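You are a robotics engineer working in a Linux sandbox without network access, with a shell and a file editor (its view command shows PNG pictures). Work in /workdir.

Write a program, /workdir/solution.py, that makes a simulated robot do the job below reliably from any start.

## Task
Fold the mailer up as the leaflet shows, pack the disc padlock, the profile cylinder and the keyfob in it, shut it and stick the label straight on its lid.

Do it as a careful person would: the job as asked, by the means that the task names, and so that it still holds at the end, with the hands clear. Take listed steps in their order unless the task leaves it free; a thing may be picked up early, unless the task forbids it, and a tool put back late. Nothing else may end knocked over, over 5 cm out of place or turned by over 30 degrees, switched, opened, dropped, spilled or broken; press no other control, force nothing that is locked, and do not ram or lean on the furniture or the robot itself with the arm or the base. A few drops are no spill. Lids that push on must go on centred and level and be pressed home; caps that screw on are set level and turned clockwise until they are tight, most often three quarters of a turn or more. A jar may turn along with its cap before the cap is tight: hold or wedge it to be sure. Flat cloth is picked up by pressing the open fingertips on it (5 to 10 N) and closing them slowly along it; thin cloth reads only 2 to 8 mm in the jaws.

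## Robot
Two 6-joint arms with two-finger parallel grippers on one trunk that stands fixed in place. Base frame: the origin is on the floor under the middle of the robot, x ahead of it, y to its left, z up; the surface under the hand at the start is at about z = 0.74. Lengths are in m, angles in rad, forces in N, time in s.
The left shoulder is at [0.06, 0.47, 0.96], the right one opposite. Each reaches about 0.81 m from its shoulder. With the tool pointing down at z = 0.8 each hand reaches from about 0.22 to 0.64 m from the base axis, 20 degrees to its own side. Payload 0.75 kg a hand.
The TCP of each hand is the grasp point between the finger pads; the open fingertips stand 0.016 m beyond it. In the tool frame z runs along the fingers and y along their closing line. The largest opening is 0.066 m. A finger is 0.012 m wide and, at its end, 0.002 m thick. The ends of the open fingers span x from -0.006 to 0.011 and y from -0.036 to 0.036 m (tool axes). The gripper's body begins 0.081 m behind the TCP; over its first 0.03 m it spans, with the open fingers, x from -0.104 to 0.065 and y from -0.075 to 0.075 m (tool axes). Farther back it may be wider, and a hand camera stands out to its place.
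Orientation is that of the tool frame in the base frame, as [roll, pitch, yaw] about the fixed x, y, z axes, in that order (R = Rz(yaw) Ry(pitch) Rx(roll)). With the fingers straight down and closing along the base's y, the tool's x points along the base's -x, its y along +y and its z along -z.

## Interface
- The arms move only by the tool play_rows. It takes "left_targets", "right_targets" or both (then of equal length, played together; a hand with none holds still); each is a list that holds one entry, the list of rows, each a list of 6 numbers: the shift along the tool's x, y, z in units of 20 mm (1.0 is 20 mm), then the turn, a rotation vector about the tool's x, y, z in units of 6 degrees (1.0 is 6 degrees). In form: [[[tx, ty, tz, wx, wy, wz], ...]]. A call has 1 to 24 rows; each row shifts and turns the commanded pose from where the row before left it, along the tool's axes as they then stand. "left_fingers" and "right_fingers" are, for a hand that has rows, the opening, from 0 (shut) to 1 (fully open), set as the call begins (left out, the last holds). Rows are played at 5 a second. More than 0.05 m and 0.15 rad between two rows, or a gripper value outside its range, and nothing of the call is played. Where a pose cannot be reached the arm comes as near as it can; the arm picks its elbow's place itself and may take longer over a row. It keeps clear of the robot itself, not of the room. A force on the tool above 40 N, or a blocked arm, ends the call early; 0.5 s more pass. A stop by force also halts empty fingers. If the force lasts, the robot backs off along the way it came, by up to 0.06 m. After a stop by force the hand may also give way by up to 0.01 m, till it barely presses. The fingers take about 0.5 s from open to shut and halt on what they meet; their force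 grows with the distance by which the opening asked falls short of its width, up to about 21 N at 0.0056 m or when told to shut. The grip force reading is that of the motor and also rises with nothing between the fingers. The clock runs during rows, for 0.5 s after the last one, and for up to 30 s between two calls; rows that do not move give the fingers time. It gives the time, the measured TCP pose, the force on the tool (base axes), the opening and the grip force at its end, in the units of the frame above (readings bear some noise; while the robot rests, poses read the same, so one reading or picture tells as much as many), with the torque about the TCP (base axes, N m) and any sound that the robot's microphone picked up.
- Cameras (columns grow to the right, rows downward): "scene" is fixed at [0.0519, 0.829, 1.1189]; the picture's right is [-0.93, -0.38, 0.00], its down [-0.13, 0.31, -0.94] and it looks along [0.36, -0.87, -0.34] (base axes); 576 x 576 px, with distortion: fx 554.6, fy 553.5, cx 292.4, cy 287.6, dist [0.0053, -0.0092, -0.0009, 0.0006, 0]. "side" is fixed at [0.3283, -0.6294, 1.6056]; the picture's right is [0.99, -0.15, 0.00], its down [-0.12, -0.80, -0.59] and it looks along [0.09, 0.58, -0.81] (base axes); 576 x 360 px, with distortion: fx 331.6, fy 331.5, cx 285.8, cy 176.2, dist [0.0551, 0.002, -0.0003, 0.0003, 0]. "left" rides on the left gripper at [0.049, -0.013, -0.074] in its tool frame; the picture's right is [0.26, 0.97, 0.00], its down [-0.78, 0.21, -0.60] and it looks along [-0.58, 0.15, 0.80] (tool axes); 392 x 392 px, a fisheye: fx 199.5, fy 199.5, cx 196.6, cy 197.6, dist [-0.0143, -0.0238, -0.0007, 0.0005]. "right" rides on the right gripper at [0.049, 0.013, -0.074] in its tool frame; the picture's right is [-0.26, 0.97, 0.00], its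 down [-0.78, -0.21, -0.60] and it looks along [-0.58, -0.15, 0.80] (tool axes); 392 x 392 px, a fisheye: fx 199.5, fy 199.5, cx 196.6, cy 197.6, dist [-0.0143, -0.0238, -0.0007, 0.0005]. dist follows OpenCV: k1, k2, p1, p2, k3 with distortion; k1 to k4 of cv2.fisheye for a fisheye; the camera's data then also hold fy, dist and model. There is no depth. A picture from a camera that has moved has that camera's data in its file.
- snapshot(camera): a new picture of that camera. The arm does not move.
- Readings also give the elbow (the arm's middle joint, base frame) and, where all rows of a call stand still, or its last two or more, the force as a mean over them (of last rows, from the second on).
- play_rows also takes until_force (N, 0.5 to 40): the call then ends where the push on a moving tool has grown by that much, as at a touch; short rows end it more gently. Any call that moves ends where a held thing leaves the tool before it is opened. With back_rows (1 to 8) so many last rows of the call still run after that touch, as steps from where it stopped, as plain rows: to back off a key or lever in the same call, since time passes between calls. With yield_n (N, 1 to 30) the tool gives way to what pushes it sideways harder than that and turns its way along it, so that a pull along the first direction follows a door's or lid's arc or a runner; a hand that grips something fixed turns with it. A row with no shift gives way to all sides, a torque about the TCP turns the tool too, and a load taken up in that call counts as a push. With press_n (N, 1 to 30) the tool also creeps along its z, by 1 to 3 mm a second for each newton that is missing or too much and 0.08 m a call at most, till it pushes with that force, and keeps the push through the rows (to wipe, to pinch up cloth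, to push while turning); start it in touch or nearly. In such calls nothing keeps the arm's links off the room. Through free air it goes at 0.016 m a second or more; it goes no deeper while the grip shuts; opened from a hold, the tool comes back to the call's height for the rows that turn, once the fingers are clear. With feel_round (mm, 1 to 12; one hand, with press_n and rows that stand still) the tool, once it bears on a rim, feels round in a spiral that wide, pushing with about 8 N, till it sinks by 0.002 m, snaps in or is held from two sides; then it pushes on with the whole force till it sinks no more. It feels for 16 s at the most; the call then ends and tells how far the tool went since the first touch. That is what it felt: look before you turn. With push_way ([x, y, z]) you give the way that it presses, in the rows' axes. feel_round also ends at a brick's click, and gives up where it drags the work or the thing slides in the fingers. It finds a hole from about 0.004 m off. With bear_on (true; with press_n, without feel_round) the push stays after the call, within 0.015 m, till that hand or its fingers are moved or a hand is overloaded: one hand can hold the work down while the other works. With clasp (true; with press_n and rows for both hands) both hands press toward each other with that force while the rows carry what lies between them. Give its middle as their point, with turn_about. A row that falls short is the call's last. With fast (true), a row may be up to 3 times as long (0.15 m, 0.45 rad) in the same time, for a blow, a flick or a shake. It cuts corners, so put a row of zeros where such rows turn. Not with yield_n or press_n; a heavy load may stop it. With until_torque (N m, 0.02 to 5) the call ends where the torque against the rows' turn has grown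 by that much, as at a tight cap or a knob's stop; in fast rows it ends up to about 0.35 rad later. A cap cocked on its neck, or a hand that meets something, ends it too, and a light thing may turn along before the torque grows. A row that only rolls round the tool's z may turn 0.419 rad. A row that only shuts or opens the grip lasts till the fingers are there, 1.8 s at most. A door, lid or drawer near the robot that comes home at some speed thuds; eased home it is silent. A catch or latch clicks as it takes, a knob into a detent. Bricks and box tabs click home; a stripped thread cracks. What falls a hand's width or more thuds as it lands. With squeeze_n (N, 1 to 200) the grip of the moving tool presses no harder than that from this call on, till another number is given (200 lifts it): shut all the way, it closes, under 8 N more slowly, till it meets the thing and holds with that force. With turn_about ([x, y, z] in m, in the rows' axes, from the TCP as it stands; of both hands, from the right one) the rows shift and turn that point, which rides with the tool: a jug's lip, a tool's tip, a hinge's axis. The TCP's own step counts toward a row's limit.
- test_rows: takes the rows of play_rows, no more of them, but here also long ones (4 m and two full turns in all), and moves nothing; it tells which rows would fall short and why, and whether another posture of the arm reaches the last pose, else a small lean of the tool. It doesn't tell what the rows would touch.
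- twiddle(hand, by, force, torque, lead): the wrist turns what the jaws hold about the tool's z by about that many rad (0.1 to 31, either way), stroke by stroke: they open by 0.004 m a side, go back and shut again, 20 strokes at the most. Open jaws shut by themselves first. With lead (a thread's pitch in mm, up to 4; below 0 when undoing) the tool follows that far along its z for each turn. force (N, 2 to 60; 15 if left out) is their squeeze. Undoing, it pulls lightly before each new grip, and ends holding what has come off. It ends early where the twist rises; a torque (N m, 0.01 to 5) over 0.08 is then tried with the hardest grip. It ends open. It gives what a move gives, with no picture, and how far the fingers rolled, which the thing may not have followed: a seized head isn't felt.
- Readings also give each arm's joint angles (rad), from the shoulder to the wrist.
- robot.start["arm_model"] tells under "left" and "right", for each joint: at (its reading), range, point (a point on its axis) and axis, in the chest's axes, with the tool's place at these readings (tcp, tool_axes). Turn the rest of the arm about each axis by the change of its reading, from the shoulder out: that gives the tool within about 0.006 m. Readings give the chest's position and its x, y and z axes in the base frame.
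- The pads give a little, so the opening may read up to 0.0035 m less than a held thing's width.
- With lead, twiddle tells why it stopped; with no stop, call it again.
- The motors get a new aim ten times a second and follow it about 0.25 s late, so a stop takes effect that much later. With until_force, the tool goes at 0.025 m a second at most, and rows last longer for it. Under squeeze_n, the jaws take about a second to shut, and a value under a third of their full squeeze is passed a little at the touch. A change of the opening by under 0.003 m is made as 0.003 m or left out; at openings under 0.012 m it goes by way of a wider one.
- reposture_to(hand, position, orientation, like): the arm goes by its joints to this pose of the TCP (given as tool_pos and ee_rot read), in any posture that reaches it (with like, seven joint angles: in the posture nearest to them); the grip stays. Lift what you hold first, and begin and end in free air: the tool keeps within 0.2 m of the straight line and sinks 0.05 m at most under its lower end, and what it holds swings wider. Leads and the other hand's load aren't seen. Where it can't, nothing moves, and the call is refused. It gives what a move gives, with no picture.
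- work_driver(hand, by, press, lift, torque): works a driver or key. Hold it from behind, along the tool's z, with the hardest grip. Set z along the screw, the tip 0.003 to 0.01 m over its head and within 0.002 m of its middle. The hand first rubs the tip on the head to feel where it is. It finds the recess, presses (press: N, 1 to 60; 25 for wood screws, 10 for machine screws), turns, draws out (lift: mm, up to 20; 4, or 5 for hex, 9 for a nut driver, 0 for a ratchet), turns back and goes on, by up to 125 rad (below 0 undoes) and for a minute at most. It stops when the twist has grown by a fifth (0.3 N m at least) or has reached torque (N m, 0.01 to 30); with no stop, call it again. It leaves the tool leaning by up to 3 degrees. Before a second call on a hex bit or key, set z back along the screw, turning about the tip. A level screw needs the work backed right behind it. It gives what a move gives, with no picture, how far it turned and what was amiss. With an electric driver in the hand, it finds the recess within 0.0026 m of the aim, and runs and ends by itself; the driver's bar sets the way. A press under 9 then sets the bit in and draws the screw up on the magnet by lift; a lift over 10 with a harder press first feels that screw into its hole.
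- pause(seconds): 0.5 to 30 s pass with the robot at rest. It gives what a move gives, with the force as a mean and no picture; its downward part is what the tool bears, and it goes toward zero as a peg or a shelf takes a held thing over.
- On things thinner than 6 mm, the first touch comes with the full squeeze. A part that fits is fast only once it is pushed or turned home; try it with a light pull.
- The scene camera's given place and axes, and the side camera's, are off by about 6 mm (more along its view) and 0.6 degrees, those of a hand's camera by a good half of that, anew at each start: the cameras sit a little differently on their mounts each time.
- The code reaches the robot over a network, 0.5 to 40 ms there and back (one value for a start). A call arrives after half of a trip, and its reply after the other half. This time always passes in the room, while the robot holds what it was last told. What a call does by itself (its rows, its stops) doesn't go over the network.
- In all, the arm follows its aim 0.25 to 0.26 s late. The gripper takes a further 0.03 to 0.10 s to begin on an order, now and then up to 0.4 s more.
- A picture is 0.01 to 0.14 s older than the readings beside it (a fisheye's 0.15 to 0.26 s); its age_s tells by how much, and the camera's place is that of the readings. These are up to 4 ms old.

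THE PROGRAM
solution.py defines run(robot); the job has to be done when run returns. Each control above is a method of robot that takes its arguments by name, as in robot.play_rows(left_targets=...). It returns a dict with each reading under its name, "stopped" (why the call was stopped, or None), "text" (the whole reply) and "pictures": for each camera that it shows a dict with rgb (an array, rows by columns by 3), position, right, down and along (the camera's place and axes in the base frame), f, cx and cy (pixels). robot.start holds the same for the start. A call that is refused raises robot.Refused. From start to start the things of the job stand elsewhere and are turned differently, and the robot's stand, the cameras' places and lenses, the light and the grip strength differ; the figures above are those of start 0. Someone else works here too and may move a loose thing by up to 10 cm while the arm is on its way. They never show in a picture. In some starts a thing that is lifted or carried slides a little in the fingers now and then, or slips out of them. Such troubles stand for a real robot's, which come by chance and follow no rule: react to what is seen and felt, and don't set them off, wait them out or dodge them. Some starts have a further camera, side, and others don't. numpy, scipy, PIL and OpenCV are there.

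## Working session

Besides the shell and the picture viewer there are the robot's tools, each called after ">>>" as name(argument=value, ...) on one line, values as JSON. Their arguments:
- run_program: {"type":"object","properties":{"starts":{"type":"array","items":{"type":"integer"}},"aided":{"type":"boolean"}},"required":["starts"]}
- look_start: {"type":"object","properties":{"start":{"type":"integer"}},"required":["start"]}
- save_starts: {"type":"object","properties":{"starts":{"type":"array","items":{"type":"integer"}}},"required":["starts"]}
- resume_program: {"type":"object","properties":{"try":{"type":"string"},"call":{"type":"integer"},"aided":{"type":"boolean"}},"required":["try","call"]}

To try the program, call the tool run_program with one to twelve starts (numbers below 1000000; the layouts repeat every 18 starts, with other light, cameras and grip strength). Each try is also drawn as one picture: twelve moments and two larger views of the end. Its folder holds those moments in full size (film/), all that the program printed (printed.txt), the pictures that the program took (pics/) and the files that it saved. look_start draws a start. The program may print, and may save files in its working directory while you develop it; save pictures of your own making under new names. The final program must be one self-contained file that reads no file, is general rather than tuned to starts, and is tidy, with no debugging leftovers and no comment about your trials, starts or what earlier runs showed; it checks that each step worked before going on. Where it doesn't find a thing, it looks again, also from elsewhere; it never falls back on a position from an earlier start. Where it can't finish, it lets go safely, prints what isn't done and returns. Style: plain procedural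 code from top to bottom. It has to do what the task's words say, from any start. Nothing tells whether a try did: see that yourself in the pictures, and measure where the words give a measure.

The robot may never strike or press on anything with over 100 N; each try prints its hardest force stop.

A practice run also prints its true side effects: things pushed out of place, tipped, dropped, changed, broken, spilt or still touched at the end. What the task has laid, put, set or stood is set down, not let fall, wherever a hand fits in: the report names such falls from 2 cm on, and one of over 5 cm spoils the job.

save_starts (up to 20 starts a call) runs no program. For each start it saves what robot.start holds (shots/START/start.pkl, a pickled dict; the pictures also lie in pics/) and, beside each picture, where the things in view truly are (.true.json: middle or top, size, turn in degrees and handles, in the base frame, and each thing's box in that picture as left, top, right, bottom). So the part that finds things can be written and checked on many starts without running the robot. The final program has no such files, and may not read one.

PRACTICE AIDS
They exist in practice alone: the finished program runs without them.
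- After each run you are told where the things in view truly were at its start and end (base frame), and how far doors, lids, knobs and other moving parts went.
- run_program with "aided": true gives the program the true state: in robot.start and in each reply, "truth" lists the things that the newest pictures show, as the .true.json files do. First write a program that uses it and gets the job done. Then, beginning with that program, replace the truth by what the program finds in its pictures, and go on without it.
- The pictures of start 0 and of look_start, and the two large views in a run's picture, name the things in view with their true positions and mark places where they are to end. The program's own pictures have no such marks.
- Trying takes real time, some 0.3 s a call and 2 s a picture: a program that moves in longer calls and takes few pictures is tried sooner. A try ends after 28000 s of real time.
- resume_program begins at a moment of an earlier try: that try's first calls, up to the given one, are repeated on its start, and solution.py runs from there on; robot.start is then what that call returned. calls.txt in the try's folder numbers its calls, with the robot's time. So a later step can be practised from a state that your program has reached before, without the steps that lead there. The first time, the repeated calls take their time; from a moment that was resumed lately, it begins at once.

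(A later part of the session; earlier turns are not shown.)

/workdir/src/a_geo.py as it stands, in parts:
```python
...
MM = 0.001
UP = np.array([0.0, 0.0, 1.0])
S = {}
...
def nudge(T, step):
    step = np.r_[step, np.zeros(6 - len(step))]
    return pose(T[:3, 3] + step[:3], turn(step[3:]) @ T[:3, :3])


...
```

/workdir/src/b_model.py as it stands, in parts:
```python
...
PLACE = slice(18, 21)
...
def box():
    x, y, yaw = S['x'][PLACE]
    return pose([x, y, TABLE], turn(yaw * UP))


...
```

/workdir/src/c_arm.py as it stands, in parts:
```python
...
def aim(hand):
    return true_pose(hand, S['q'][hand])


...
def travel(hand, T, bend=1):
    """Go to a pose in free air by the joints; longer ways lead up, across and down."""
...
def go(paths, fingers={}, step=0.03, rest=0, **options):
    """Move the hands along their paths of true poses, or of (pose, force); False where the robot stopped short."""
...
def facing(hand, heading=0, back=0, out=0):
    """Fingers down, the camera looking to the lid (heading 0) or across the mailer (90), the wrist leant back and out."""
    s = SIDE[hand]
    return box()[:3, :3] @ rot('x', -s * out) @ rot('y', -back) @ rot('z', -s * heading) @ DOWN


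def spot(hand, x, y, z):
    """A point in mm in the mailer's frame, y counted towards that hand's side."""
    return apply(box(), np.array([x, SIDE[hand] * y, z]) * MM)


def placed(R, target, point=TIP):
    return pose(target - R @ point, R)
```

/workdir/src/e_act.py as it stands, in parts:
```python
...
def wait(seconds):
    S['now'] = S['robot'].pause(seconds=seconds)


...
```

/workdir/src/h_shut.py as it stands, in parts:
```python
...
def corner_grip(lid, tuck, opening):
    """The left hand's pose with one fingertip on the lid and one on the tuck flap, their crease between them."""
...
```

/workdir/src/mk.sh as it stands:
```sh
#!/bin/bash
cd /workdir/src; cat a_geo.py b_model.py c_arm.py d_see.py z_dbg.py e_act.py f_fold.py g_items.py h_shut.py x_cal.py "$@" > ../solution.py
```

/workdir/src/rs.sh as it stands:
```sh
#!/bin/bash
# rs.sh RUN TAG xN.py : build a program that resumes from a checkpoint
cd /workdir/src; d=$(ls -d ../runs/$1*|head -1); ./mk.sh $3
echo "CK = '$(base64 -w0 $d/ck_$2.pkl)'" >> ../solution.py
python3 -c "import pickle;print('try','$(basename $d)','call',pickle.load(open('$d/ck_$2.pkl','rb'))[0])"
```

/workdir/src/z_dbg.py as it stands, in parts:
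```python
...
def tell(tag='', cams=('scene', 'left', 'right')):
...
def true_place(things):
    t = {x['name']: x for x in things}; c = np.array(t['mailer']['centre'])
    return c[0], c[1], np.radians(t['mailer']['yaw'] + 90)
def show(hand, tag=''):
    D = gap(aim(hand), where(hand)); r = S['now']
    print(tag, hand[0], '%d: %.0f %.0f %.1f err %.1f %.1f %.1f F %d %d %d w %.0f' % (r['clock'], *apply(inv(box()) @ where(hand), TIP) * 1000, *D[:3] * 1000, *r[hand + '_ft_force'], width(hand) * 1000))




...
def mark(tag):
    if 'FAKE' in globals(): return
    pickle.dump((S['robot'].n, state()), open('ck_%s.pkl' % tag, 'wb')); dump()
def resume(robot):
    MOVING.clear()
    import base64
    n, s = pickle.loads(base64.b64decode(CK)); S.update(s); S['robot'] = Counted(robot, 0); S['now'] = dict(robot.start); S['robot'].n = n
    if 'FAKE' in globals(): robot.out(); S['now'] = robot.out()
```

```bash
cd /workdir/src && cat g_items.py z_dbg.py fake.py; cat ../dev/lg.py ../dev/mont.py
```

```text
# ---------------------------------------------------------------- the things to pack
# name: (width across the grip, height, radius of the window it is matched in)

ITEMS = {'disc padlock': (0.057, 0.018, 0.036), 'profile cylinder': (0.033, 0.017, 0.043), 'keyfob': (0.036, 0.016, 0.038)}


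def drawing(name, u, v):
    """The thing's colours seen from above, at points given in mm along and across it."""
    table, steel, brass, dark, blue = (90, 93, 105), (175, 175, 175), (195, 150, 65), (60, 60, 70), (60, 105, 200)
    patches = {
        'disc padlock': [(np.hypot(u, v) < 28.6, steel), ((u > 10) & (u < 29) & (abs(v) < 8), table), (np.hypot(u + 3, v) < 8, brass)],
        'profile cylinder': [((abs(u) < 35) & (abs(v) < 16), brass), ((abs(u) < 5) & (abs(v - 8) < 8), dark)],
        'keyfob': [(np.hypot(np.maximum(abs(u) - 19, 0), np.maximum(abs(v) - 7, 0)) < 11, blue),
                   (np.hypot(abs(u - 8) - 8, v) < 6, steel)]}
    image = np.full(u.shape + (3,), table, np.float32)
    for where_so, colour in patches[name]:
        image[where_so] = colour
    return image


def features(image):
    """Warmth of colour, and strength of edges whichever side is the brighter."""
    logs = cv2.GaussianBlur(np.log(image + 25), (0, 0), 0.8)
    slopes = np.sqrt(sum(np.gradient(logs, axis=axis) ** 2 for axis in (0, 1)).sum(2))
    return logs[..., 0] - logs[..., 2], cv2.GaussianBlur(np.tanh(slopes / 0.15), (0, 0), 0.7)


def square(half, step):
    ticks = np.arange(-round(half / step), round(half / step) + 1) * step
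    return np.stack(np.meshgrid(ticks, ticks, indexing='ij'), -1)


def from_above(picture, points, z):
    """The picture's colours at these points of a level plane, and whether they are in sight."""
    uv = pixels(picture, camera_of(picture), np.dstack([points, np.full(points.shape[:2], z)]))
    return sample(picture['rgb'].astype(np.float32), uv), sample(clear_view(picture), uv) > 0


def match_item(name, picture, centre, half, step, yaws):
    """Where around that centre the thing fits best: score (1 at most), x, y and yaw."""
    _, height, radius = ITEMS[name]
    points, local = square(half + radius, step) + centre, square(radius, step)
    image, seen = from_above(picture, points, TABLE + height - 0.001)
    if not seen.any():
        return (0, *centre, 0)
    image[~seen] = np.median(image[seen], 0)
    window = np.float32(np.linalg.norm(local, axis=2) < radius)
    window /= window.sum()
    found, best = features(image), (0, *centre, 0)
    spreads = [np.sqrt(abs(cv2.filter2D(f * f, -1, window) - cv2.filter2D(f, -1, window) ** 2) + 0.05 ** 2) for f in found]
    for yaw in yaws:
        u, v = np.moveaxis(local @ turn(yaw * UP)[:2, :2] / MM, -1, 0)
        scores = 0
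        for f, spread, wanted in zip(found, spreads, features(drawing(name, u, v))):
            wanted = wanted - (wanted * window).sum()
            scores = scores + cv2.filter2D(f, -1, wanted * window / np.sqrt((wanted ** 2 * window).sum())) / spread / 2
        scores = scores * seen * (abs(points - centre).max(2) <= half)
        best = max(best, (scores.max(), *points[np.unravel_index(scores.argmax(), scores.shape)], yaw))
    return best


def find_item(name, picture, centre, half):
    _, x, y, yaw = match_item(name, picture, centre, half, 0.002, np.radians(np.arange(0, 360, 12)))
    return match_item(name, picture, np.array([x, y]), 0.005, 0.001, yaw + np.radians(np.arange(-10, 11, 2)))


def still_picture(hand, T):
    go({hand: T}, {hand: OPENING}, rest=2)
    return picture_of(hand)


def survey(names, heading=0):
    """Look over the left of the table for these things, and note those that are seen."""
    best = dict.fromkeys(names, (0.6,))
    for x, y in ((0.34, 0.34), (0.53, 0.24), (0.53, 0.46)):
        T = pose([x, y, 1.02], rot('y', -10 * (x > 0.5)) @ rot('z', heading) @ DOWN)
        travel('left', T)
        picture = still_picture('left', T)
        for name in names:
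            best[name] = max(best[name], find_item(name, picture, np.array([0.48, 0.3]), 0.34))
    for name in names:
        S['items'][name] = best[name][1:]


def grasp_for(name):
    """The most upright grip across the thing that the left arm reaches, leant away from the fisheye and clear of the leaflet."""
    (x, y, yaw), choices = S['items'][name], []
    for heading in (0, 180) + (-35, 35, 145, 215) * (name == 'disc padlock'):
        for lean, tilt in ((8, 0), (16, 0), (8, 7), (8, -7), (16, 7), (16, -7), (8, 14), (8, -14), (16, 14), (16, -14), (24, 0)):
            R = rot('z', np.degrees(yaw) + heading) @ rot('x', tilt) @ rot('y', lean) @ DOWN
            T = placed(R, np.array([x, y, TABLE + 0.004 + ITEMS[name][0] / 2 * np.sin(np.radians(abs(tilt)))]))
            palm = apply(T, np.concatenate(PALM[:4]))
            cost = lean + 2 * abs(tilt) + 0.1 * (heading % 180 > 0) + 400 * max(0, palm[:, 0].max() - 0.66) * (y < 0.3)
            choices.append((cost + 1000 * (palm[:, 0].min() < 0.19 and palm[:, 2].min() < 0.845), len(choices), T, lean))
    for _, _, T, lean in sorted(choices):
        q = posture('left', T)
        reached = [true_joints('left', P, q) for P in (T, drawn_back(T, 0.08))]
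        if all(miss < 0.001 and q[2] > 0.45 and abs(q[4]) > 0.25 and abs(q[5]) < 2.9 for q, miss in reached):
            break
    return T, lean


def holds(name):
    return abs(width('left') - ITEMS[name][0]) < 0.008


def pick(name):
    """Look at the thing from close by, follow it if it has been moved, and lift it; gives the hand's lean, or None."""
    for _ in range(3):
        T, lean = grasp_for(name)
        travel('left', drawn_back(T, 0.08))
        picture, noted = still_picture('left', drawn_back(T, 0.065)), S['items'][name]
        score, *S['items'][name] = find_item(name, picture, np.array(noted[:2]), 0.12)
        print(name, round(float(score), 2), np.round(noted, 3), np.round(S['items'][name], 3), lean)
        if score < 0.58:
            return None
        seen, new_lean = grasp_for(name)
        if np.linalg.norm(gap(T, seen)[:3]) < 0.02 and np.linalg.norm(gap(T, seen)[3:]) < 0.5:
            break
    else:
        return None
    go({'left': [drawn_back(seen, 0.05), drawn_back(seen, 0.025)]}, {'left': ITEMS[name][0] + 0.018})
    if go({'left': seen}, step=0.008):
        go({'left': seen}, {'left': 0}, rest=4); show('left')
    if holds(name) and go({'left': drawn_back(seen, 0.035)}, step=0.015) and holds(name):
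        return new_lean
    go({'left': aim('left')}, {'left': OPENING}, rest=2)
    go({'left': drawn_back(seen, 0.08)})


def carry(name, stops):
    """Take the thing along straight lines, the hand turning as its joints allow; False where it has slipped out."""
    start, q, path = aim('left'), S['q']['left'], []
    for T in stops:
        end = posture('left', T)
        for t in np.linspace(0, 1, int(abs(end - q).max() / 0.3) + 2)[1:]:
            path.append(pose(blend(start, T, t)[:3, 3], true_pose('left', q + t * (end - q))[:3, :3]))
        start, q = T, end
    return go({'left': path}) and holds(name)


def set_down(name, T):
    """Lower the thing till it bears, open a little and draw back; False where it was lost before."""
    go({'left': [drawn_back(T, 0.012)]}, step=0.015)
    go({'left': (T, -UP * 4)}, step=0.004, rest=1); show('left')
    held = holds(name)
    go({'left': aim('left')}, {'left': ITEMS[name][0] + 0.005}, rest=2)
    go({'left': [T, drawn_back(T, 0.025)]}, step=0.008)
    return held


def pack(name, y, tilt):
    """Set the thing into the mailer; beside a wall the hand tilts inward, so that its fingers keep off the wall's top."""
    lean = pick(name)
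    if lean is None:
        return False
    R = box()[:3, :3] @ rot('x', tilt) @ rot('y', -lean) @ rot('z', 180) @ DOWN
    T = placed(R, spot('left', 4, y, 7 + ITEMS[name][0] / MM / 2 * np.sin(np.radians(abs(tilt)))))
    x, y, _ = apply(inv(box()), aim('left')[:3, 3]) / MM
    stops = [pose(spot('left', x, 330, 55), aim('left')[:3, :3])] * bool(x > 0 and y < 330)
    stops += [placed(rot('z', swing) @ R, spot('left', -10, y, z)) for swing, y, z in ((50, 330, 40), (30, 240, 40), (15, 170, 92), (0, 100, 92))]
    done = carry(name, stops + [drawn_back(T, 0.088)]) and set_down(name, T)
    go({'left': drawn_back(T, 0.1)})
    return done
import pickle
np.set_printoptions(precision=4, suppress=True, linewidth=200)
LOG = []
def state(): return {k: pickle.loads(pickle.dumps(v)) for k, v in S.items() if k not in ('robot', 'now')}
WORST = {}
def cloud(parts):
    t = np.linspace(0, 1, 5)[:, None, None, None]
    return np.concatenate([np.unique((p[:, None] * t + p[None] * (1 - t)).reshape(-1, 3).round(4), axis=0) for p in parts])
def panel_distance(name, frame, points):
    p = apply(inv(frame), points); p = p[abs(p[:, 2]) < 0.03]
    if not len(p): return 0.03
    o = PANELS[name][3]; e = np.roll(o, -1, 0) - o; d = p[:, None, :2] - o
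    t = np.clip((d * e).sum(2) / (e * e).sum(1), 0, 1)
    d = np.where(inside(o, p[:, :2]), 0, np.linalg.norm(d - t[..., None] * e, axis=2).min(1))
    return np.hypot(d, p[:, 2]).min() - 0.0015
def clearances(hand, T, opening=None):
    from scipy.spatial import cKDTree
    if 'palm' not in CACHE: CACHE['palm'] = cloud(PALM)
    def fingers(w):
        k = round(w, 3)
        if k not in CACHE: CACHE[k] = cloud(finger_parts(w))
        return CACHE[k]
    f = fingers(width(hand) if opening is None else opening)
    palm = apply(T, CACHE['palm']); allp = np.r_[palm, apply(T, f)]
    key = ('tree', S['q'][OTHER[hand]].tobytes())
    if key not in CACHE: CACHE[key] = cKDTree(apply(aim(OTHER[hand]), np.r_[CACHE['palm'], fingers(width(OTHER[hand]))]))
    out = {'table': palm[:, 2].min() - TABLE, 'slab': np.maximum(allp[:, 0] - 0.18, allp[:, 2] - 0.833).min(),
           'other': CACHE[key].query(allp[::3], distance_upper_bound=0.05)[0].min() - 0.008,
           'feeder': np.max([0.37 - allp[:, 0], allp[:, 1] + 0.21, allp[:, 2] - 0.815], axis=0).min()}
    tips = np.r_[palm, apply(T, f[f[:, 2] < -0.012])]
    frames = _panel_frames()
    for name in NAMES:
        n = name
        while n and n not in MOVING: n = PANELS[n][0]
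        if n or abs(frames[name][2, 2]) > 0.99 and frames[name][2, 3] < TABLE + 0.01: continue
        out[name] = panel_distance(name, frames[name], tips)
    return out
CACHE = {}
MOVING = set()
_panel_frames, _expect = panel_frames, expect
def panel_frames(changed={}):
    MOVING.update(changed); return _panel_frames(changed)
def expect(name, degrees, spread):
    MOVING.discard(name); _expect(name, degrees, spread)
def warn(*a):
    key = (a[0], a[1], S['now']['clock'] // 20)
    if key not in CACHE and CACHE.get('n', 0) < 40: print('  ', S['now']['clock'], *a); CACHE['n'] = CACHE.get('n', 0) + 1
    CACHE[key] = 1
def trace(what, *a):
    if what == 'reach':
        hand, T, q, miss = a
        lim = S['arm'][hand]['range']
        at = np.round(apply(inv(box()) @ T, TIP) * 1000)
        if miss > 0.002: warn('UNREACHABLE', hand, at, round(miss, 4), np.round(q, 2))
        elif (np.minimum(q - lim[:, 0], lim[:, 1] - q) < 0.07).any() or abs(q - S['q'][hand]).max() > 0.45: warn('NEAR LIMIT/JUMP', hand, at, np.round(q, 2), np.round(q - S['q'][hand], 2))
        elif q[2] < 0.3: warn('STRETCHED', hand, at, np.round(q, 2))
        elif abs(q[4]) < 0.15: warn('SINGULAR', hand, at, np.round(q, 2))
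        for k, v in (clearances(hand, T) if 'FAKE' in globals() else {}).items():
            if v < WORST.get((hand, k), (9,))[0]: WORST[hand, k] = (v, np.round(apply(inv(box()) @ T, TIP) * 1000))
    elif what == 'repose' and 'FAKE' in globals():
        hand, q = a
        for t in np.linspace(0, 1, 16):
            T = true_pose(hand, S['q'][hand] + t * (q - S['q'][hand]))
            for k, v in clearances(hand, T).items():
                if v < 0.014: warn('REPOSE ' + k, hand, round(v * 1000), np.round(apply(inv(box()) @ T, TIP) * 1000))
    elif what == 'played':
        for (hand, k), (v, at) in WORST.items():
            if v < (0.02 if k == "table" else 0.008): warn('CLOSE ' + k, hand, round(v * 1000), at)
        WORST.clear()
        r = S['now']
        extra = [l for l in r['text'].split('\n') if l and not l.startswith(('clock', 'left_', 'right_', 'chest', 'left joints', 'right joints', 'stops so far', 'stopped in'))]
        if extra or r['stopped']: print('   !', r['clock'], r['stopped'], extra)
        LOG.append(('move', {k: v for k, v in r.items() if k not in ('pictures', 'truth')}, {h: S['q'][h].copy() for h in HANDS}))
    elif what == 'picture':
        LOG.append(('picture', a[0], state(), S['now']['clock']))
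    elif what == 'fit':
        picture, uv, seen, fits, on_card, mask, wobble = a
        im = cv2.resize(picture['rgb'][:, :, ::-1], None, fx=2, fy=2)
        im[cv2.resize(mask, None, fx=2, fy=2) == 0] //= 2
        for u, f, c in zip(uv[seen], fits[seen], on_card[seen]): cv2.circle(im, (int(u[0] * 2 + 1), int(u[1] * 2 + 1)), 1, ((255, 200, 0) if c else (0, 255, 0)) if f else ((255, 0, 255) if c else (0, 0, 255)), -1)
        S['nfit'] = S.get('nfit', 0) + 1
        cv2.imwrite('fit%03d.jpg' % S['nfit'], im); S['wobble'] = wobble
def dump(): pickle.dump(LOG, open('log.pkl', 'wb'))
def short(n): return n[7:].replace('front wall', 'front').replace('back wall', 'back').replace('tuck flap', 'tuck').replace('lid wing', 'wing')
def brief(A): return ' '.join('%s=%d' % (n if ' ' not in n else ''.join(w[0] for w in n.split()).upper(), round(A[n])) for n in NAMES if n in A and abs(A[n]) > 1.5)
def tell(tag='', cams=('scene', 'left', 'right')):
    t = {}
    for cam in cams:
        r = S['robot'].snapshot(camera=cam); t.update({x['name']: x for x in r.get('truth', [])})
    m = t.get('mailer', {}); S['truth'] = t
    A = {short(n): v['now'] for n, v in t.items() if 'moves' in v and short(n) in FOLD}
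    if 'centre' in m:
        B = pose(m['centre'], rot('z', m['yaw'] + 90))
        for wall, sg in (('back', 1), ('front', -1)):
            for n, v in t.items():
                if wall not in A and n.endswith(wall + ' ear'):
                    c = apply(inv(B), v['centre']) * 1000; e = np.radians(v['now'])
                    A[wall] = np.degrees(np.arctan2(c[2], sg * c[0] - 61.5) - np.arctan2(29.2 * np.sin(e), 34.5))
    LOG.append(('truth', A, m, S['now']['clock']))
    off = '' if not m else '(%d %d %d tilt %d)' % (*np.round((np.array(m['centre'][:2]) - S['x'][PLACE][:2]) * 1000), round(m['yaw'] + 90 - np.degrees(S['x'][PLACE][2])), m['tilt'])
    print(tag, 't%d' % S['now']['clock'], off, brief(A))
    return A
def true_place(things):
    t = {x['name']: x for x in things}; c = np.array(t['mailer']['centre'])
    return c[0], c[1], np.radians(t['mailer']['yaw'] + 90)
def show(hand, tag=''):
    D = gap(aim(hand), where(hand)); r = S['now']
    print(tag, hand[0], '%d: %.0f %.0f %.1f err %.1f %.1f %.1f F %d %d %d w %.0f' % (r['clock'], *apply(inv(box()) @ where(hand), TIP) * 1000, *D[:3] * 1000, *r[hand + '_ft_force'], width(hand) * 1000))




class Counted:
    def __init__(self, robot, n=0): self.robot, self.n, self.start, self.Refused = robot, n, robot.start, robot.Refused
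    def __getattr__(self, name):
        def call(**a):
            self.n += 1; return getattr(self.robot, name)(**a)
        return call
def mark(tag):
    if 'FAKE' in globals(): return
    pickle.dump((S['robot'].n, state()), open('ck_%s.pkl' % tag, 'wb')); dump()
def resume(robot):
    MOVING.clear()
    import base64
    n, s = pickle.loads(base64.b64decode(CK)); S.update(s); S['robot'] = Counted(robot, 0); S['now'] = dict(robot.start); S['robot'].n = n
    if 'FAKE' in globals(): robot.out(); S['now'] = robot.out()


"""Offline dry run: perfect arms, no vision.  usage: fake.py START"""
import sys, pickle, numpy as np
from scipy.spatial.transform import Rotation
sys.path.insert(0,'/workdir/dev'); import util
G={}; exec(compile(open('/workdir/solution.py').read(),'solution.py','exec'),G); S=G['S']
k=int(sys.argv[1]); start=pickle.load(open(f'/workdir/shots/{k}/start.pkl','rb')); th=util.truth(k); start['truth']=list(th.values())
class R:
    class Refused(Exception): pass
    def __init__(s): s.start=start; s.now=dict(start); s.now['clock']=0; s.calls=0
    def out(s):
        s.calls+=1
        for h in G['HANDS']:
            q=S['q'][h]; T=G['forward'](h,q)[0]
            s.now[h+'_tool_pos']=T[:3,3]; s.now[h+'_ee_rot']=Rotation.from_matrix(T[:3,:3]).as_euler('xyz'); s.now[h+'_joint angles']=np.insert(q,2,0)
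        s.now.update(stopped=None,text=''); return dict(s.now)
    def play_rows(s,**a):
        for h in G['HANDS']:
            if h+'_fingers' in a: s.now[h+'_gripper_width']=max(0.002,a[h+'_fingers']*0.066)
            for n,(w,_,_) in G['ITEMS'].items():
                if h=='left' and a.get('left_fingers')==0 and n in S.get('items',{}) and S['items'][n] and np.linalg.norm(G['apply'](G['aim'](h),G['TIP'])-[*S['items'][n][:2],0.745])<0.01: s.now['left_gripper_width']=w
        s.now['clock']=round(s.now['clock']+0.5+0.2*len(a.get('left_targets',a.get('right_targets'))[0]),1); return s.out()
    def reposture_to(s,hand,position,orientation,like):
        T=G['pose'](position,Rotation.from_euler('xyz',orientation).as_matrix())
        S['q'][hand]=G['inverse'](hand,T,np.delete(like,2))[0]; return s.out()
    def pause(s,seconds): s.now['clock']+=seconds; return s.out()
    def snapshot(s,camera): return dict(s.now,truth=start["truth"])
G['FAKE']=True
G['picture_of']=lambda hand:{'hand':hand}
G['fit_mount']=lambda *a:None
G['fit_mailer']=lambda *a,**k:1.0
G['search_blank']=lambda p:(S['x'].__setitem__(G['PLACE'],G['true_place'](start['truth'])),1.0)[1]
G['dump']=lambda:None
G['tell']=lambda tag='',*a,**k:print('--',tag) or dict(dict.fromkeys(G['NAMES'],90),front=int(sys.argv[2]) if sys.argv[2:] else 90)
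G['look']=lambda hand,T=None,*a:T is not None and (G['travel'](hand,T),G['go']({hand:T},{hand:0.066}))
S['share']=1; G['felt']=lambda *a:None
G['show']=lambda *a,**k:None
if 'label' in th: G['CACHE']['feeder']=G['pose'](th['label']['centre'],G['rot']('z',th['label']['yaw']))@G['pose']([0,0.012,0])
G['find_item']=lambda n,*a:(1,*th[n]['centre'][:2],np.radians(th[n]['yaw']+90*(n[0]=='d')))
r=R(); G['run'](r); print('calls',r.calls,'time',r.now['clock'])
"""lg.py RUN_startN t0 t1 : the hands' places in the mailer's frame"""
import sys,pickle,numpy as np,glob
G={}; d=sorted(glob.glob(f'/workdir/runs/{sys.argv[1]}*'),key=len)[0]; exec(open(d+'/solution.py').read(),G); S=G['S']
G['trace']=lambda *a:None
L=pickle.load(open(d+'/log.pkl','rb')); t0,t1=float(sys.argv[2]),float(sys.argv[3])
S.update(next((e[2] for e in L if e[0]=="picture"),None) or pickle.load(open(glob.glob(d+'/ck_*')[0],'rb'))[1]); last={}
for e in L:
    if e[0]=='picture' and e[3]<t1:
        S.update(e[2])
        if e[3]>t0-60: G['fit_mailer'](e[1],(25,15,8,5,3,2))
        if e[3]>t0: print('place',S['x'][G['PLACE']].round(4))
    if e[0]=='move' and t0<=e[1]['clock']<=t1:
        S['now']=e[1]; S['q']=e[2]
        for h in G['HANDS']:
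            if h not in last or abs(last[h]-e[2][h]).max()>1e-4: G['show'](h)
            last[h]=e[2][h]
    if e[0]=='truth' and t0<=e[3]<=t1: print(e[3],e[2].get('centre'),e[2].get('yaw'),G['brief'](e[1]))
import sys,cv2,numpy as np,glob
# mont.py OUT COLS SIZE files...
out,cols,size=sys.argv[1],int(sys.argv[2]),int(sys.argv[3]); ims=[]
for f in sys.argv[4:]:
    im=cv2.imread(f); s=size/im.shape[1]; im=cv2.resize(im,None,fx=s,fy=s,interpolation=cv2.INTER_AREA if s<1 else cv2.INTER_CUBIC)
    cv2.putText(im,f.split('/')[-1][:-4],(3,14),0,0.5,(0,255,255),1); ims.append(im)
h=max(i.shape[0] for i in ims); ims=[cv2.copyMakeBorder(i,0,h-i.shape[0],0,size-i.shape[1],0) for i in ims]
while len(ims)%cols: ims.append(ims[0]*0)
cv2.imwrite(out,np.vstack([np.hstack(ims[i:i+cols]) for i in range(0,len(ims),cols)]))
```

>>> resume_program(try="052_start5", call=605, aided=true)

```text
start 5: the program ran to its end; ended at 980 s after 112 calls; force stops 0; side effects: order box flap is still touched; picture: runs/053_start5/film.png
truly, at the start (base frame, m): mailer middle [0.329, 0.079, 0.741], turned -78.0 degrees; disc padlock middle [0.541, 0.305, 0.749], turned 28.0 degrees; mailer inside top [0.333, 0.08, 0.743], turned -78.0 degrees; profile cylinder middle [0.515, 0.435, 0.748], turned -169.0 degrees; keyfob middle [0.647, 0.292, 0.748], turned 92.0 degrees; label middle [0.461, -0.342, 0.815], turned -91.0 degrees; mailer right front ear middle [0.264, -0.065, 0.741], turned to -0.0 degrees (shut 90.0, open 0.0); mailer right outer wall middle [0.358, -0.055, 0.741], turned to 0.0 degrees (shut 90.0, open 0.0); mailer right wall top middle [0.366, -0.091, 0.741], turned to 0.0 degrees (shut 90.0, open 0.0); mailer front wall middle [0.236, 0.059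, 0.741], turned to 0.0 degrees (shut 90.0, open 0.0); mailer right inner wall middle [0.373, -0.126, 0.741], turned to 0.0 degrees (shut 90.0, open 0.0); mailer right back ear middle [0.447, -0.026, 0.741], turned to 0.0 degrees (shut 90.0, open 0.0); mailer left back ear middle [0.394, 0.224, 0.741], turned to 0.0 degrees (shut 90.0, open 0.0); mailer left lid wing middle [0.489, 0.233, 0.741], turned to 0.0 degrees (shut 90.0, open 0.0); mailer left wall top middle [0.292, 0.249, 0.741], turned to 0.0 degrees (shut 90.0, open 0.0); mailer left inner wall middle [0.285, 0.285, 0.741], turned to 0.0 degrees (shut 90.0, open 0.0)
truly, at the end (base frame, m): mailer middle [0.403, 0.09, 0.741], turned -87.0 degrees; disc padlock middle [0.402, 0.089, 0.752], turned 93.0 degrees; profile cylinder middle [0.406, 0.034, 0.751], turned -177.0 degrees; keyfob middle [0.4, 0.148, 0.751], turned -179.0 degrees; label middle [0.461, -0.342, 0.815], turned -91.0 degrees; mailer tuck flap middle [0.332, 0.087, 0.863], turned to 47.0 degrees (shut 90.0, open 0.0); mailer lid middle [0.412, 0.09, 0.84], turned to 57.3 degrees (shut 90.0, open 0.0); mailer front wall middle [0.342, 0.087, 0.775], turned to 91.0 degrees (shut 90.0, open 0.0); mailer right lid wing middle [0.403, 0.003, 0.819], turned to 101.9 degrees (shut 90.0, open 0.0); mailer right wall top middle [0.407, -0.01, 0.809], turned to 80.7 degrees (shut 90.0, open 0.0); mailer left lid wing middle [0.394, 0.176, 0.819], turned to 102.7 degrees (shut 90.0, open 0.0); mailer left wall top middle [0.398, 0.19, 0.809], turned to 79.7 degrees (shut 90.0, open 0.0); mailer right inner wall middle [0.407, -0.006, 0.777], turned to 98.6 degrees (shut 90.0, open 0.0); mailer right outer wall middle [0.408, -0.013, 0.775],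 turned to 89.7 degrees (shut 90.0, open 0.0); mailer back wall middle [0.464, 0.093, 0.775], turned to 91.1 degrees (shut 90.0, open 0.0); mailer left inner wall middle [0.398, 0.186, 0.777], turned to 99.6 degrees (shut 90.0, open 0.0)
truly, parts that move: mailer right front ear turns from 90 (shut) to 0 (open) degrees: -0 at the start, -0 to 89.6 on the way, 89.6 at the end; mailer right outer wall turns from 90 (shut) to 0 (open) degrees: 0 at the start, 0 to 89.7 on the way, 89.7 at the end; mailer right wall top turns from 90 (shut) to 0 (open) degrees: 0 at the start, 0 to 80.7 on the way, 80.7 at the end; mailer front wall turns from 90 (shut) to 0 (open) degrees: 0 at the start, 0 to 91.1 on the way, 91 at the end; mailer right inner wall turns from 90 (shut) to 0 (open) degrees: 0 at the start, 0 to 98.6 on the way, 98.6 at the end; mailer right back ear turns from 90 (shut) to 0 (open) degrees: 0 at the start, 0 to 89.6 on the way, 89.6 at the end; mailer left back ear turns from 90 (shut) to 0 (open) degrees: 0 at the start, 0 to 89.7 on the way, 89.6 at the end; mailer left lid wing turns from 90 (shut) to 0 (open) degrees: 0 at the start, -1 to 172 on the way, 102.7 at the end
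True
top t905 (0 -3 0 tilt 0) back=90 front=90 LWT=80 ROW=90 RWT=81 RIW=99 RBE=90 RFE=90 RW=171
 r 905: 53 -50 135.2 err -3.8 1.0 -0.1 F 0 3 0 w 0
wing t911 (0 -3 0 tilt 0) back=89 front=90 LWT=80 ROW=90 RWT=81 RIW=99 RBE=90 RFE=90 RW=102
True
top t945 (0 -3 0 tilt 0) back=90 front=90 LOW=90 LWT=80 LIW=100 LBE=90 LFE=90 LW=172 RW=102
 l 945: 53 49 133.7 err -4.0 -1.3 -1.5 F 2 -3 -5 w 0
wing t948 (0 -3 0 tilt 0) back=89 front=90 LOW=90 LWT=80 LIW=100 LBE=90 LFE=90 LW=103 RWT=81 RW=102
rolled t952 (7 0 1 tilt 0) front=89 lid=7 tuck=91 LOW=90 LWT=80 LW=103 ROW=90 RWT=81 RIW=99 RFE=90 RW=102
corner t966 (10 -2 1 tilt 0) back=90 front=90 lid=9 tuck=83 LWT=80 LW=103 ROW=90 RWT=81 RIW=99 RFE=90 RW=102
(20, 113) t968 (10 -2 1 tilt 0) back=91 front=90 lid=25 tuck=98 LWT=80 LW=103 ROW=90 RWT=81 RIW=99 RW=102
 l 968: 7 -1 155.5 err 0.7 -0.6 5.5 F 7 -9 4 w 46
(45, 117) t970 (10 -2 1 tilt 0) back=91 front=90 lid=47 tuck=91 LWT=80 LW=103 ROW=90 RWT=81 RIW=99 RW=102
 l 970: -17 -2 127.2 err -2.3 -2.3 7.7 F 1 -3 6 w 47
(58, 117) t972 (10 -2 1 tilt 0) back=91 front=90 lid=62 tuck=77 LWT=80 LIW=100 LW=103 ROW=90 RWT=81 RIW=99 RW=102
 l 972: -28 -4 107.6 err -4.5 -3.9 1.9 F 0 -1 6 w 46
(72, 108) t974 (10 -2 1 tilt 0) back=91 front=90 lid=73 tuck=58 LWT=80 LIW=100 LW=103 ROW=90 RWT=81 RIW=99 RW=102
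 l 974: -34 -3 93.4 err -0.9 -2.8 2.3 F 3 -3 3 w 46
(86, 94) t975 (10 -2 1 tilt 0) back=91 front=90 lid=85 tuck=56 LWT=80 LIW=100 LW=103 ROW=90 RWT=81 RIW=99 RW=102
 l 975: -38 -1 76.2 err 0.6 -0.4 2.4 F 2 -3 5 w 46
press t977 (10 -2 1 tilt 0) back=91 front=91 lid=87 tuck=44 LWT=80 LIW=100 LW=103 ROW=90 RWT=81 RIW=99 RW=102
 l 977: -38 -1 72.4 err 0.0 -0.4 3.6 F 0 1 16 w 52
press t978 (10 -2 1 tilt 0) back=91 front=91 lid=87 tuck=41 LWT=80 LIW=100 LW=103 ROW=90 RWT=81 RIW=99 RW=102
 l 978: -38 -0 72.1 err 0.0 -0.3 3.3 F -4 5 20 w 52
free t980 (8 0 1 tilt 0) back=91 front=91 lid=57 tuck=47 LWT=80 LIW=100 LW=103 ROW=90 RWT=81 RIW=99 RW=102
```

View /workdir/runs/053_start5/film.png

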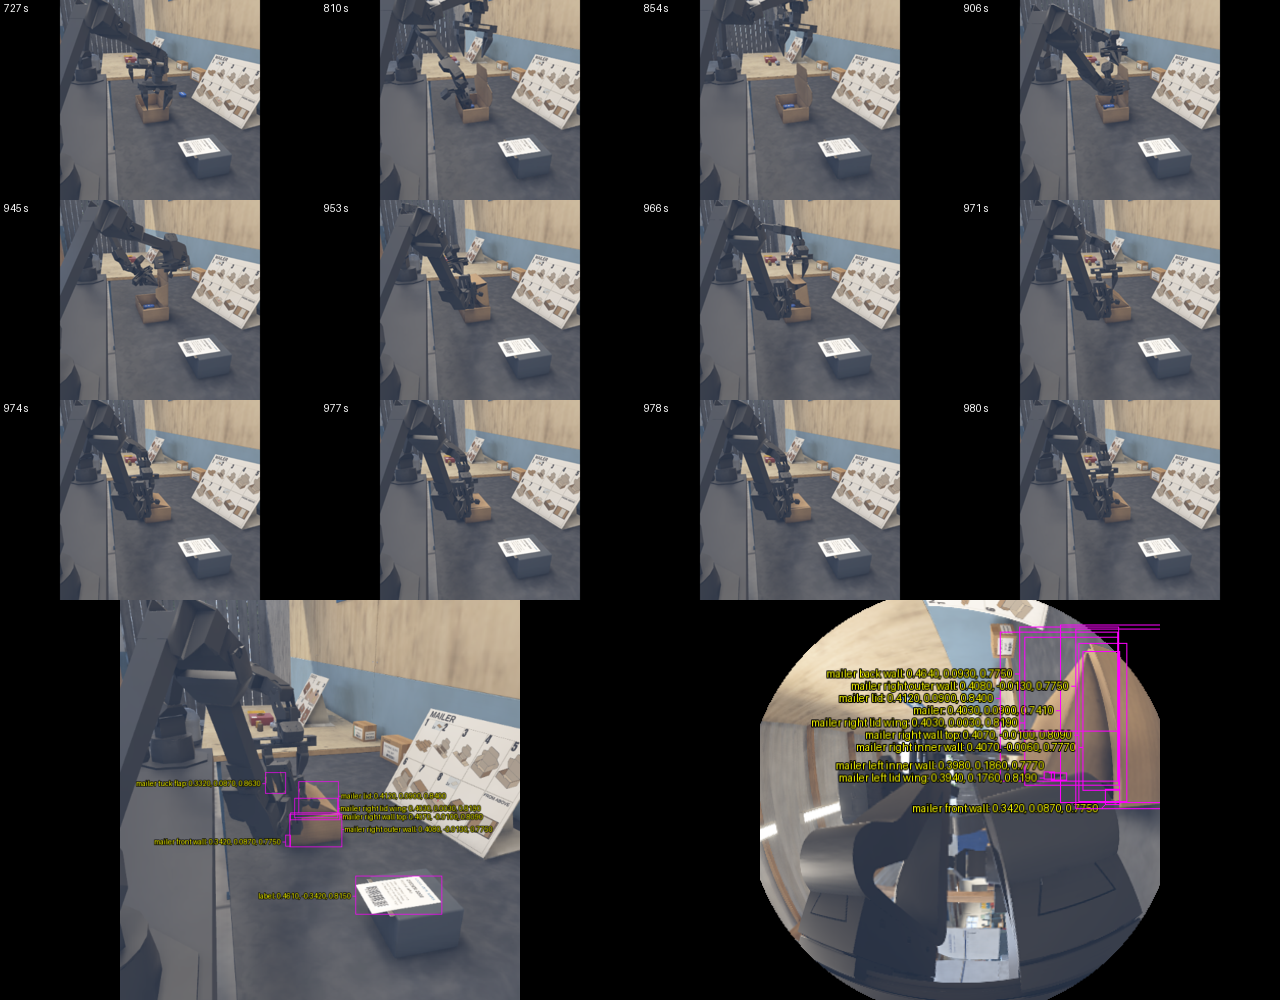

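```bash
cd /workdir/runs/053_start5 && ls . pics film | head -120
```

```text
.:
calls.txt
ck_corner.pkl
ck_wings.pkl
film
film.png
fit029.jpg
log.pkl
pics
printed.txt
solution.py

film:
00_727s.png
01_810s.png
02_854s.png
03_906s.png
04_945s.png
05_953s.png
06_966s.png
07_971s.png
08_974s.png
09_977s.png
10_978s.png
11_980s.png

pics:
660_right.json
660_right.png
666_left.json
666_left.png
687_scene.json
687_scene.png
688_left.json
688_left.png
689_right.json
689_right.png
694_scene.json
694_scene.png
695_left.json
695_left.png
696_right.json
696_right.png
718_scene.json
718_scene.png
719_left.json
719_left.png
720_right.json
720_right.png
722_scene.json
722_scene.png
723_left.json
723_left.png
724_right.json
724_right.png
726_scene.json
726_scene.png
727_left.json
727_left.png
728_right.json
728_right.png
739_scene.json
739_scene.png
740_left.json
740_left.png
741_right.json
741_right.png
743_scene.json
743_scene.png
744_left.json
744_left.png
745_right.json
745_right.png
747_scene.json
747_scene.png
748_left.json
748_left.png
749_right.json
749_right.png
751_scene.json
751_scene.png
752_left.json
752_left.png
753_right.json
753_right.png
755_scene.json
755_scene.png
756_left.json
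756_left.png
757_right.json
757_right.png
759_scene.json
759_scene.png
760_left.json
760_left.png
761_right.json
761_right.png
763_scene.json
763_scene.png
764_left.json
764_left.png
765_right.json
765_right.png
767_scene.json
767_scene.png
768_left.json
768_left.png
769_right.json
769_right.png
771_scene.json
771_scene.png
772_left.json
772_left.png
773_right.json
773_right.png
```

```bash
cd /workdir/runs/053_start5 && python3 ../../dev/mont.py /workdir/v/a.jpg 4 380 pics/740_left.png pics/744_left.png pics/748_left.png pics/752_left.png pics/741_right.png pics/745_right.png pics/749_right.png pics/753_right.png pics/739_scene.png pics/743_scene.png pics/747_scene.png pics/751_scene.png
```

```text
(no output)
```

View /workdir/v/a.jpg

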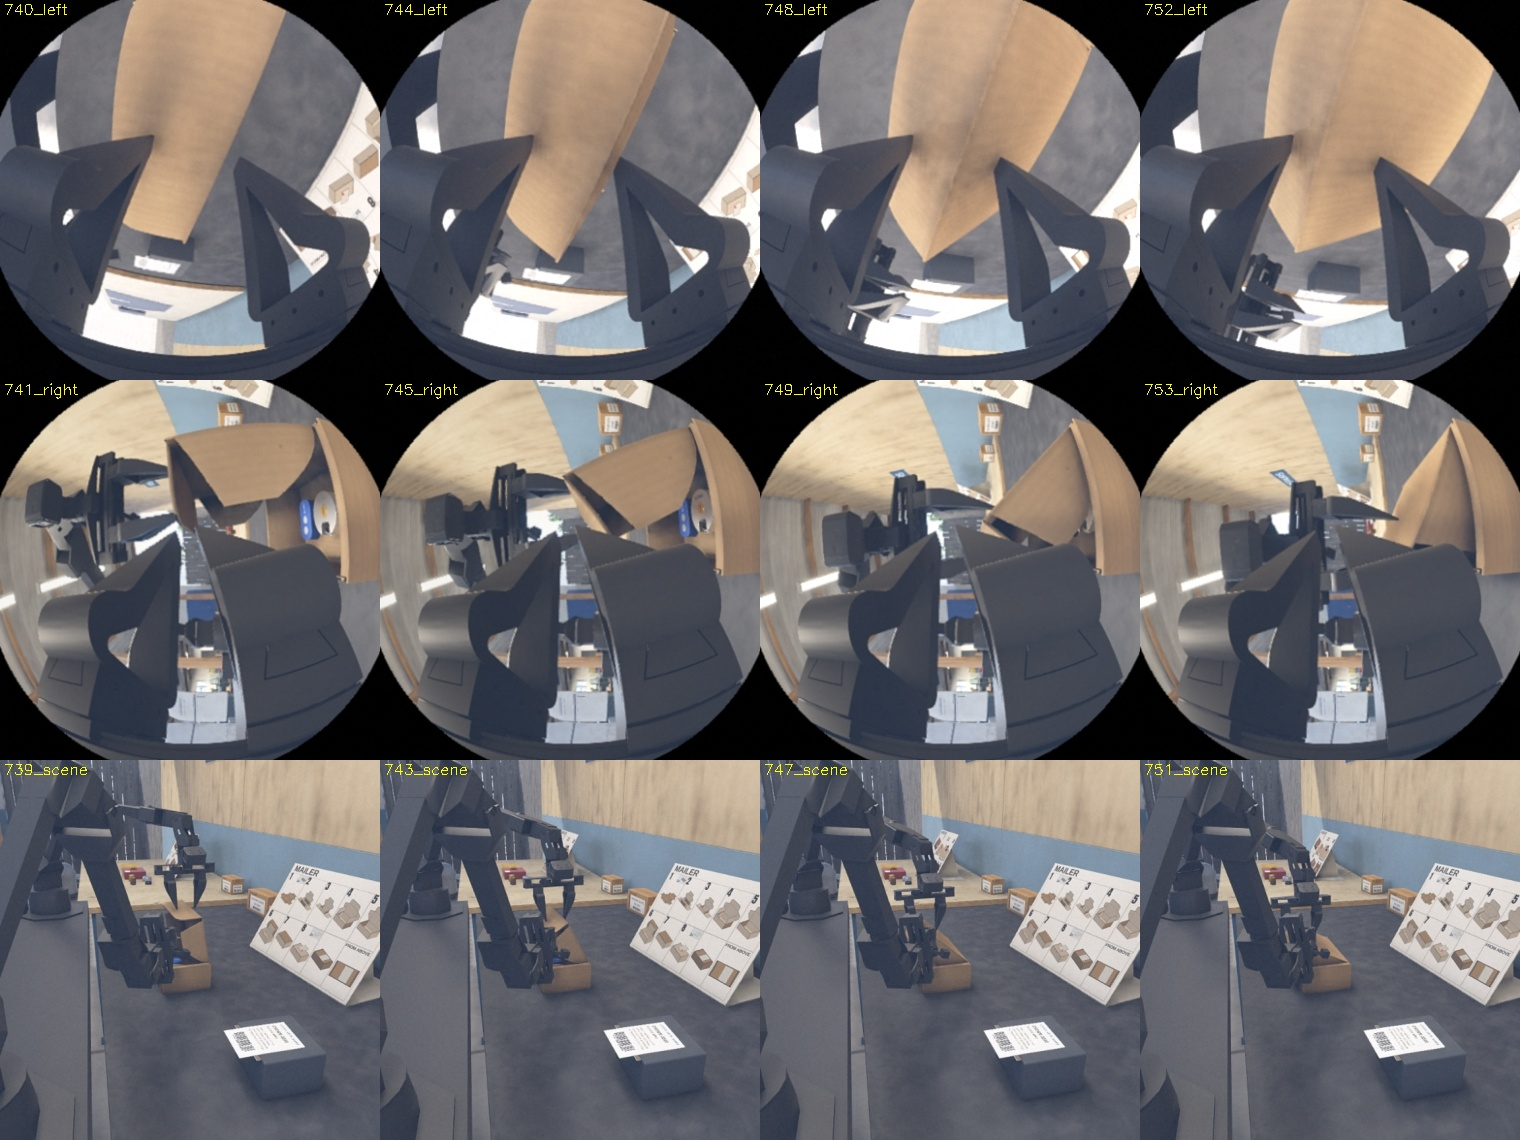

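```bash
cd /workdir/src && cat > x16.py <<'E'
def run(robot):
    resume(robot)
    A = tell('start')
    S['x'][PLACE] = true_place(S['truth'].values())
    travel('right', placed(facing('right', 90, 0, 50), spot('right', -40, 230, 110)))
    extra = 0
    for lid in (10, 25, 38, 48, 55, 60, 66, 72):
        for k in range(4):
            T = nudge(corner_grip(lid, 112, 0.046), box()[:3, 0] * extra)
            go({'left': (T, -UP * 4)}, {'left': 0.046})
            if lid < 35: break
            A = tell('%d %.3f' % (lid, extra), ('scene', 'left'))
            if A.get('tuck', 0) >= 108 or lid > 58: break
            extra += 0.003
    T = placed(facing('left', 90, 0, 8), spot('left', -30, 0, 72))
    go({'left': nudge(aim('left'), UP * 0.03)}); tell('let go')
    go({'left': nudge(T, UP * 0.07)}, {'left': 0}); mark('entered')
    for z in (20, 10, 4, 0):
        go({'left': nudge(T, UP * z * MM)}); tell('z%d' % z, ('scene', 'left'))
    for f in (8, 16):
        go({'left': (T, -UP * f)}); tell('f%d' % f, ('scene', 'left')); show('left')
    go({'left': nudge(T, UP * 0.12)}); wait(3); tell('free')
E
./rs.sh 053_start5 corner x16.py
```

```text
try 053_start5 call 685
```

```bash
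cd /workdir/runs/053_start5 && sed -n '680,688p' calls.txt | cut -c1-150; tail -2 calls.txt | cut -c1-150
```

```text
680 963.9 s play_rows
681 965.0 s play_rows
682 966.1 s play_rows
683 966.2 s snapshot
684 966.2 s snapshot
685 966.2 s snapshot
686 968.7 s play_rows
687 968.7 s snapshot
688 968.7 s snapshot
716 980.1 s snapshot
717 980.1 s snapshot
```

>>> resume_program(try="053_start5", call=685, aided=true)

```text
start 5: the program ran to its end; ended at 1000 s after 62 calls; force stops 0; side effects: none; picture: runs/054_start5/film.png
truly, at the start (base frame, m): mailer middle [0.329, 0.079, 0.741], turned -78.0 degrees; disc padlock middle [0.541, 0.305, 0.749], turned 28.0 degrees; mailer inside top [0.333, 0.08, 0.743], turned -78.0 degrees; profile cylinder middle [0.515, 0.435, 0.748], turned -169.0 degrees; keyfob middle [0.647, 0.292, 0.748], turned 92.0 degrees; label middle [0.461, -0.342, 0.815], turned -91.0 degrees; mailer right front ear middle [0.264, -0.065, 0.741], turned to -0.0 degrees (shut 90.0, open 0.0); mailer right outer wall middle [0.358, -0.055, 0.741], turned to 0.0 degrees (shut 90.0, open 0.0); mailer right wall top middle [0.366, -0.091, 0.741], turned to 0.0 degrees (shut 90.0, open 0.0); mailer front wall middle [0.236, 0.059, 0.741], turned to 0.0 degrees (shut 90.0, open 0.0); mailer right inner wall middle [0.373, -0.126, 0.741], turned to 0.0 degrees (shut 90.0, open 0.0); mailer right back ear middle [0.447, -0.026, 0.741], turned to 0.0 degrees (shut 90.0, open 0.0); mailer left back ear middle [0.394, 0.224, 0.741], turned to 0.0 degrees (shut 90.0, open 0.0); mailer left lid wing middle [0.489, 0.233, 0.741], turned to 0.0 degrees (shut 90.0, open 0.0); mailer left wall top middle [0.292, 0.249, 0.741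], turned to 0.0 degrees (shut 90.0, open 0.0); mailer left inner wall middle [0.285, 0.285, 0.741], turned to 0.0 degrees (shut 90.0, open 0.0)
truly, at the end (base frame, m): mailer middle [0.404, 0.087, 0.741], turned -88.0 degrees; disc padlock middle [0.403, 0.086, 0.752], turned 92.0 degrees; mailer inside top [0.408, 0.087, 0.743], turned -88.0 degrees; profile cylinder middle [0.407, 0.03, 0.751], turned -177.0 degrees; label middle [0.461, -0.342, 0.815], turned -91.0 degrees; mailer right wall top middle [0.408, -0.013, 0.809], turned to 80.7 degrees (shut 90.0, open 0.0); mailer lid middle [0.404, 0.087, 0.806], turned to 91.2 degrees (shut 90.0, open 0.0); mailer right outer wall middle [0.408, -0.016, 0.775], turned to 89.7 degrees (shut 90.0, open 0.0); mailer right inner wall middle [0.408, -0.009, 0.777], turned to 98.6 degrees (shut 90.0, open 0.0); mailer right lid wing middle [0.408, 0.001, 0.782], turned to 102.4 degrees (shut 90.0, open 0.0); mailer left wall top middle [0.4, 0.187, 0.809], turned to 79.7 degrees (shut 90.0, open 0.0); mailer front wall middle [0.342, 0.085, 0.775], turned to 89.4 degrees (shut 90.0, open 0.0); mailer tuck flap middle [0.345, 0.085, 0.774], turned to 88.4 degrees (shut 90.0, open 0.0); mailer left lid wing middle [0.401, 0.174, 0.782], turned to 102.6 degrees (shut 90.0, open 0.0); mailer back wall middle [0.465, 0.09, 0.775], turned to 91.0 degrees (shut 90.0, open 0.0); mailer left inner wall middle [0.4, 0.183, 0.777], turned to 99.6 degrees (shut 90.0, open 0.0)
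truly, parts that move: mailer right front ear turns from 90 (shut) to 0 (open) degrees: -0 at the start, -0 to 89.6 on the way, 89.6 at the end; mailer right outer wall turns from 90 (shut) to 0 (open) degrees: 0 at the start, 0 to 89.7 on the way, 89.7 at the end; mailer right wall top turns from 90 (shut) to 0 (open) degrees: 0 at the start, 0 to 80.7 on the way, 80.7 at the end; mailer front wall turns from 90 (shut) to 0 (open) degrees: 0 at the start, 0 to 90.1 on the way, 89.4 at the end; mailer right inner wall turns from 90 (shut) to 0 (open) degrees: 0 at the start, 0 to 98.6 on the way, 98.6 at the end; mailer right back ear turns from 90 (shut) to 0 (open) degrees: 0 at the start, 0 to 0 on the way, 0 at the end; mailer left back ear turns from 90 (shut) to 0 (open) degrees: 0 at the start, 0 to 89.6 on the way, 89.6 at the end; mailer left lid wing turns from 90 (shut) to 0 (open) degrees: 0 at the start, -1 to 172 on the way, 102.6 at the end
start t967 (9 -3 0 tilt 0) back=90 front=90 lid=8 tuck=85 LWT=80 LW=103 ROW=90 RWT=81 RIW=99 RFE=90 RW=102
38 0.000 t981 (0 0 0 tilt 0) back=91 front=90 lid=37 tuck=106 LWT=80 LIW=100 LW=103 RWT=81 RIW=99 RW=102
38 0.003 t982 (0 0 0 tilt 0) back=91 front=90 lid=38 tuck=111 LWT=80 LIW=100 LW=103 RWT=81 RIW=99 RW=102
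48 0.003 t982 (0 0 0 tilt 0) back=91 front=90 lid=47 tuck=113 LWT=80 LIW=100 LW=103 RWT=81 RIW=99 RW=102
55 0.003 t983 (0 0 0 tilt 0) back=91 front=90 lid=55 tuck=110 LWT=80 LW=103 ROW=90 RWT=81 RIW=99 RW=102
60 0.003 t984 (0 0 0 tilt 0) back=91 front=90 lid=60 tuck=106 LWT=80 LW=103 ROW=90 RWT=81 RIW=99 RW=102
66 0.003 t985 (0 0 0 tilt 0) back=91 front=90 lid=67 tuck=105 LWT=80 LW=103 ROW=90 RWT=81 RIW=99 RW=102
72 0.003 t985 (0 0 0 tilt 0) back=91 front=90 lid=73 tuck=102 LWT=80 LW=103 ROW=90 RWT=81 RIW=99 RW=102
   ! 987.4 stopped in row 2 (left hand): the held thing left the tool; the commanded pose is now the measured one []
let go t987 (0 0 0 tilt 0) back=91 front=90 lid=73 tuck=102 LWT=80 LIW=100 LW=103 ROW=90 RWT=81 RIW=99 RW=102
z20 t989 (0 0 0 tilt 0) back=91 front=90 lid=73 tuck=102 LWT=80 LIW=100 LW=103 ROW=90 RWT=81 RIW=99 RW=102
z10 t990 (0 0 0 tilt 0) back=91 front=90 lid=74 tuck=102 LWT=80 LIW=100 LW=103 ROW=90 RWT=81 RIW=99 RW=102
z4 t991 (0 0 0 tilt 0) back=91 front=90 lid=78 tuck=99 LWT=80 LIW=100 LW=103 ROW=90 RWT=81 RIW=99 RW=102
z0 t992 (0 0 0 tilt 0) back=91 front=90 lid=81 tuck=98 LWT=80 LIW=100 LW=103 ROW=90 RWT=81 RIW=99 RW=102
f8 t993 (0 0 0 tilt 0) back=91 front=90 lid=86 tuck=93 LWT=80 LIW=100 LW=103 ROW=90 RWT=81 RIW=99 RW=102
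 l 993: -28 -1 74.3 err 2.4 -0.6 2.3 F 0 0 4 w 0
f16 t994 (0 0 0 tilt 0) back=91 front=89 lid=91 tuck=88 LWT=80 LIW=100 LW=103 ROW=90 RWT=81 RIW=99 RW=102
 l 994: -31 4 66.5 err -0.9 3.4 -5.5 F 3 -3 9 w 0
free t1000 (0 0 0 tilt 0) back=91 front=89 lid=91 tuck=88 LWT=80 LIW=100 LW=103 ROW=90 RWT=81 RIW=99 RW=102
```

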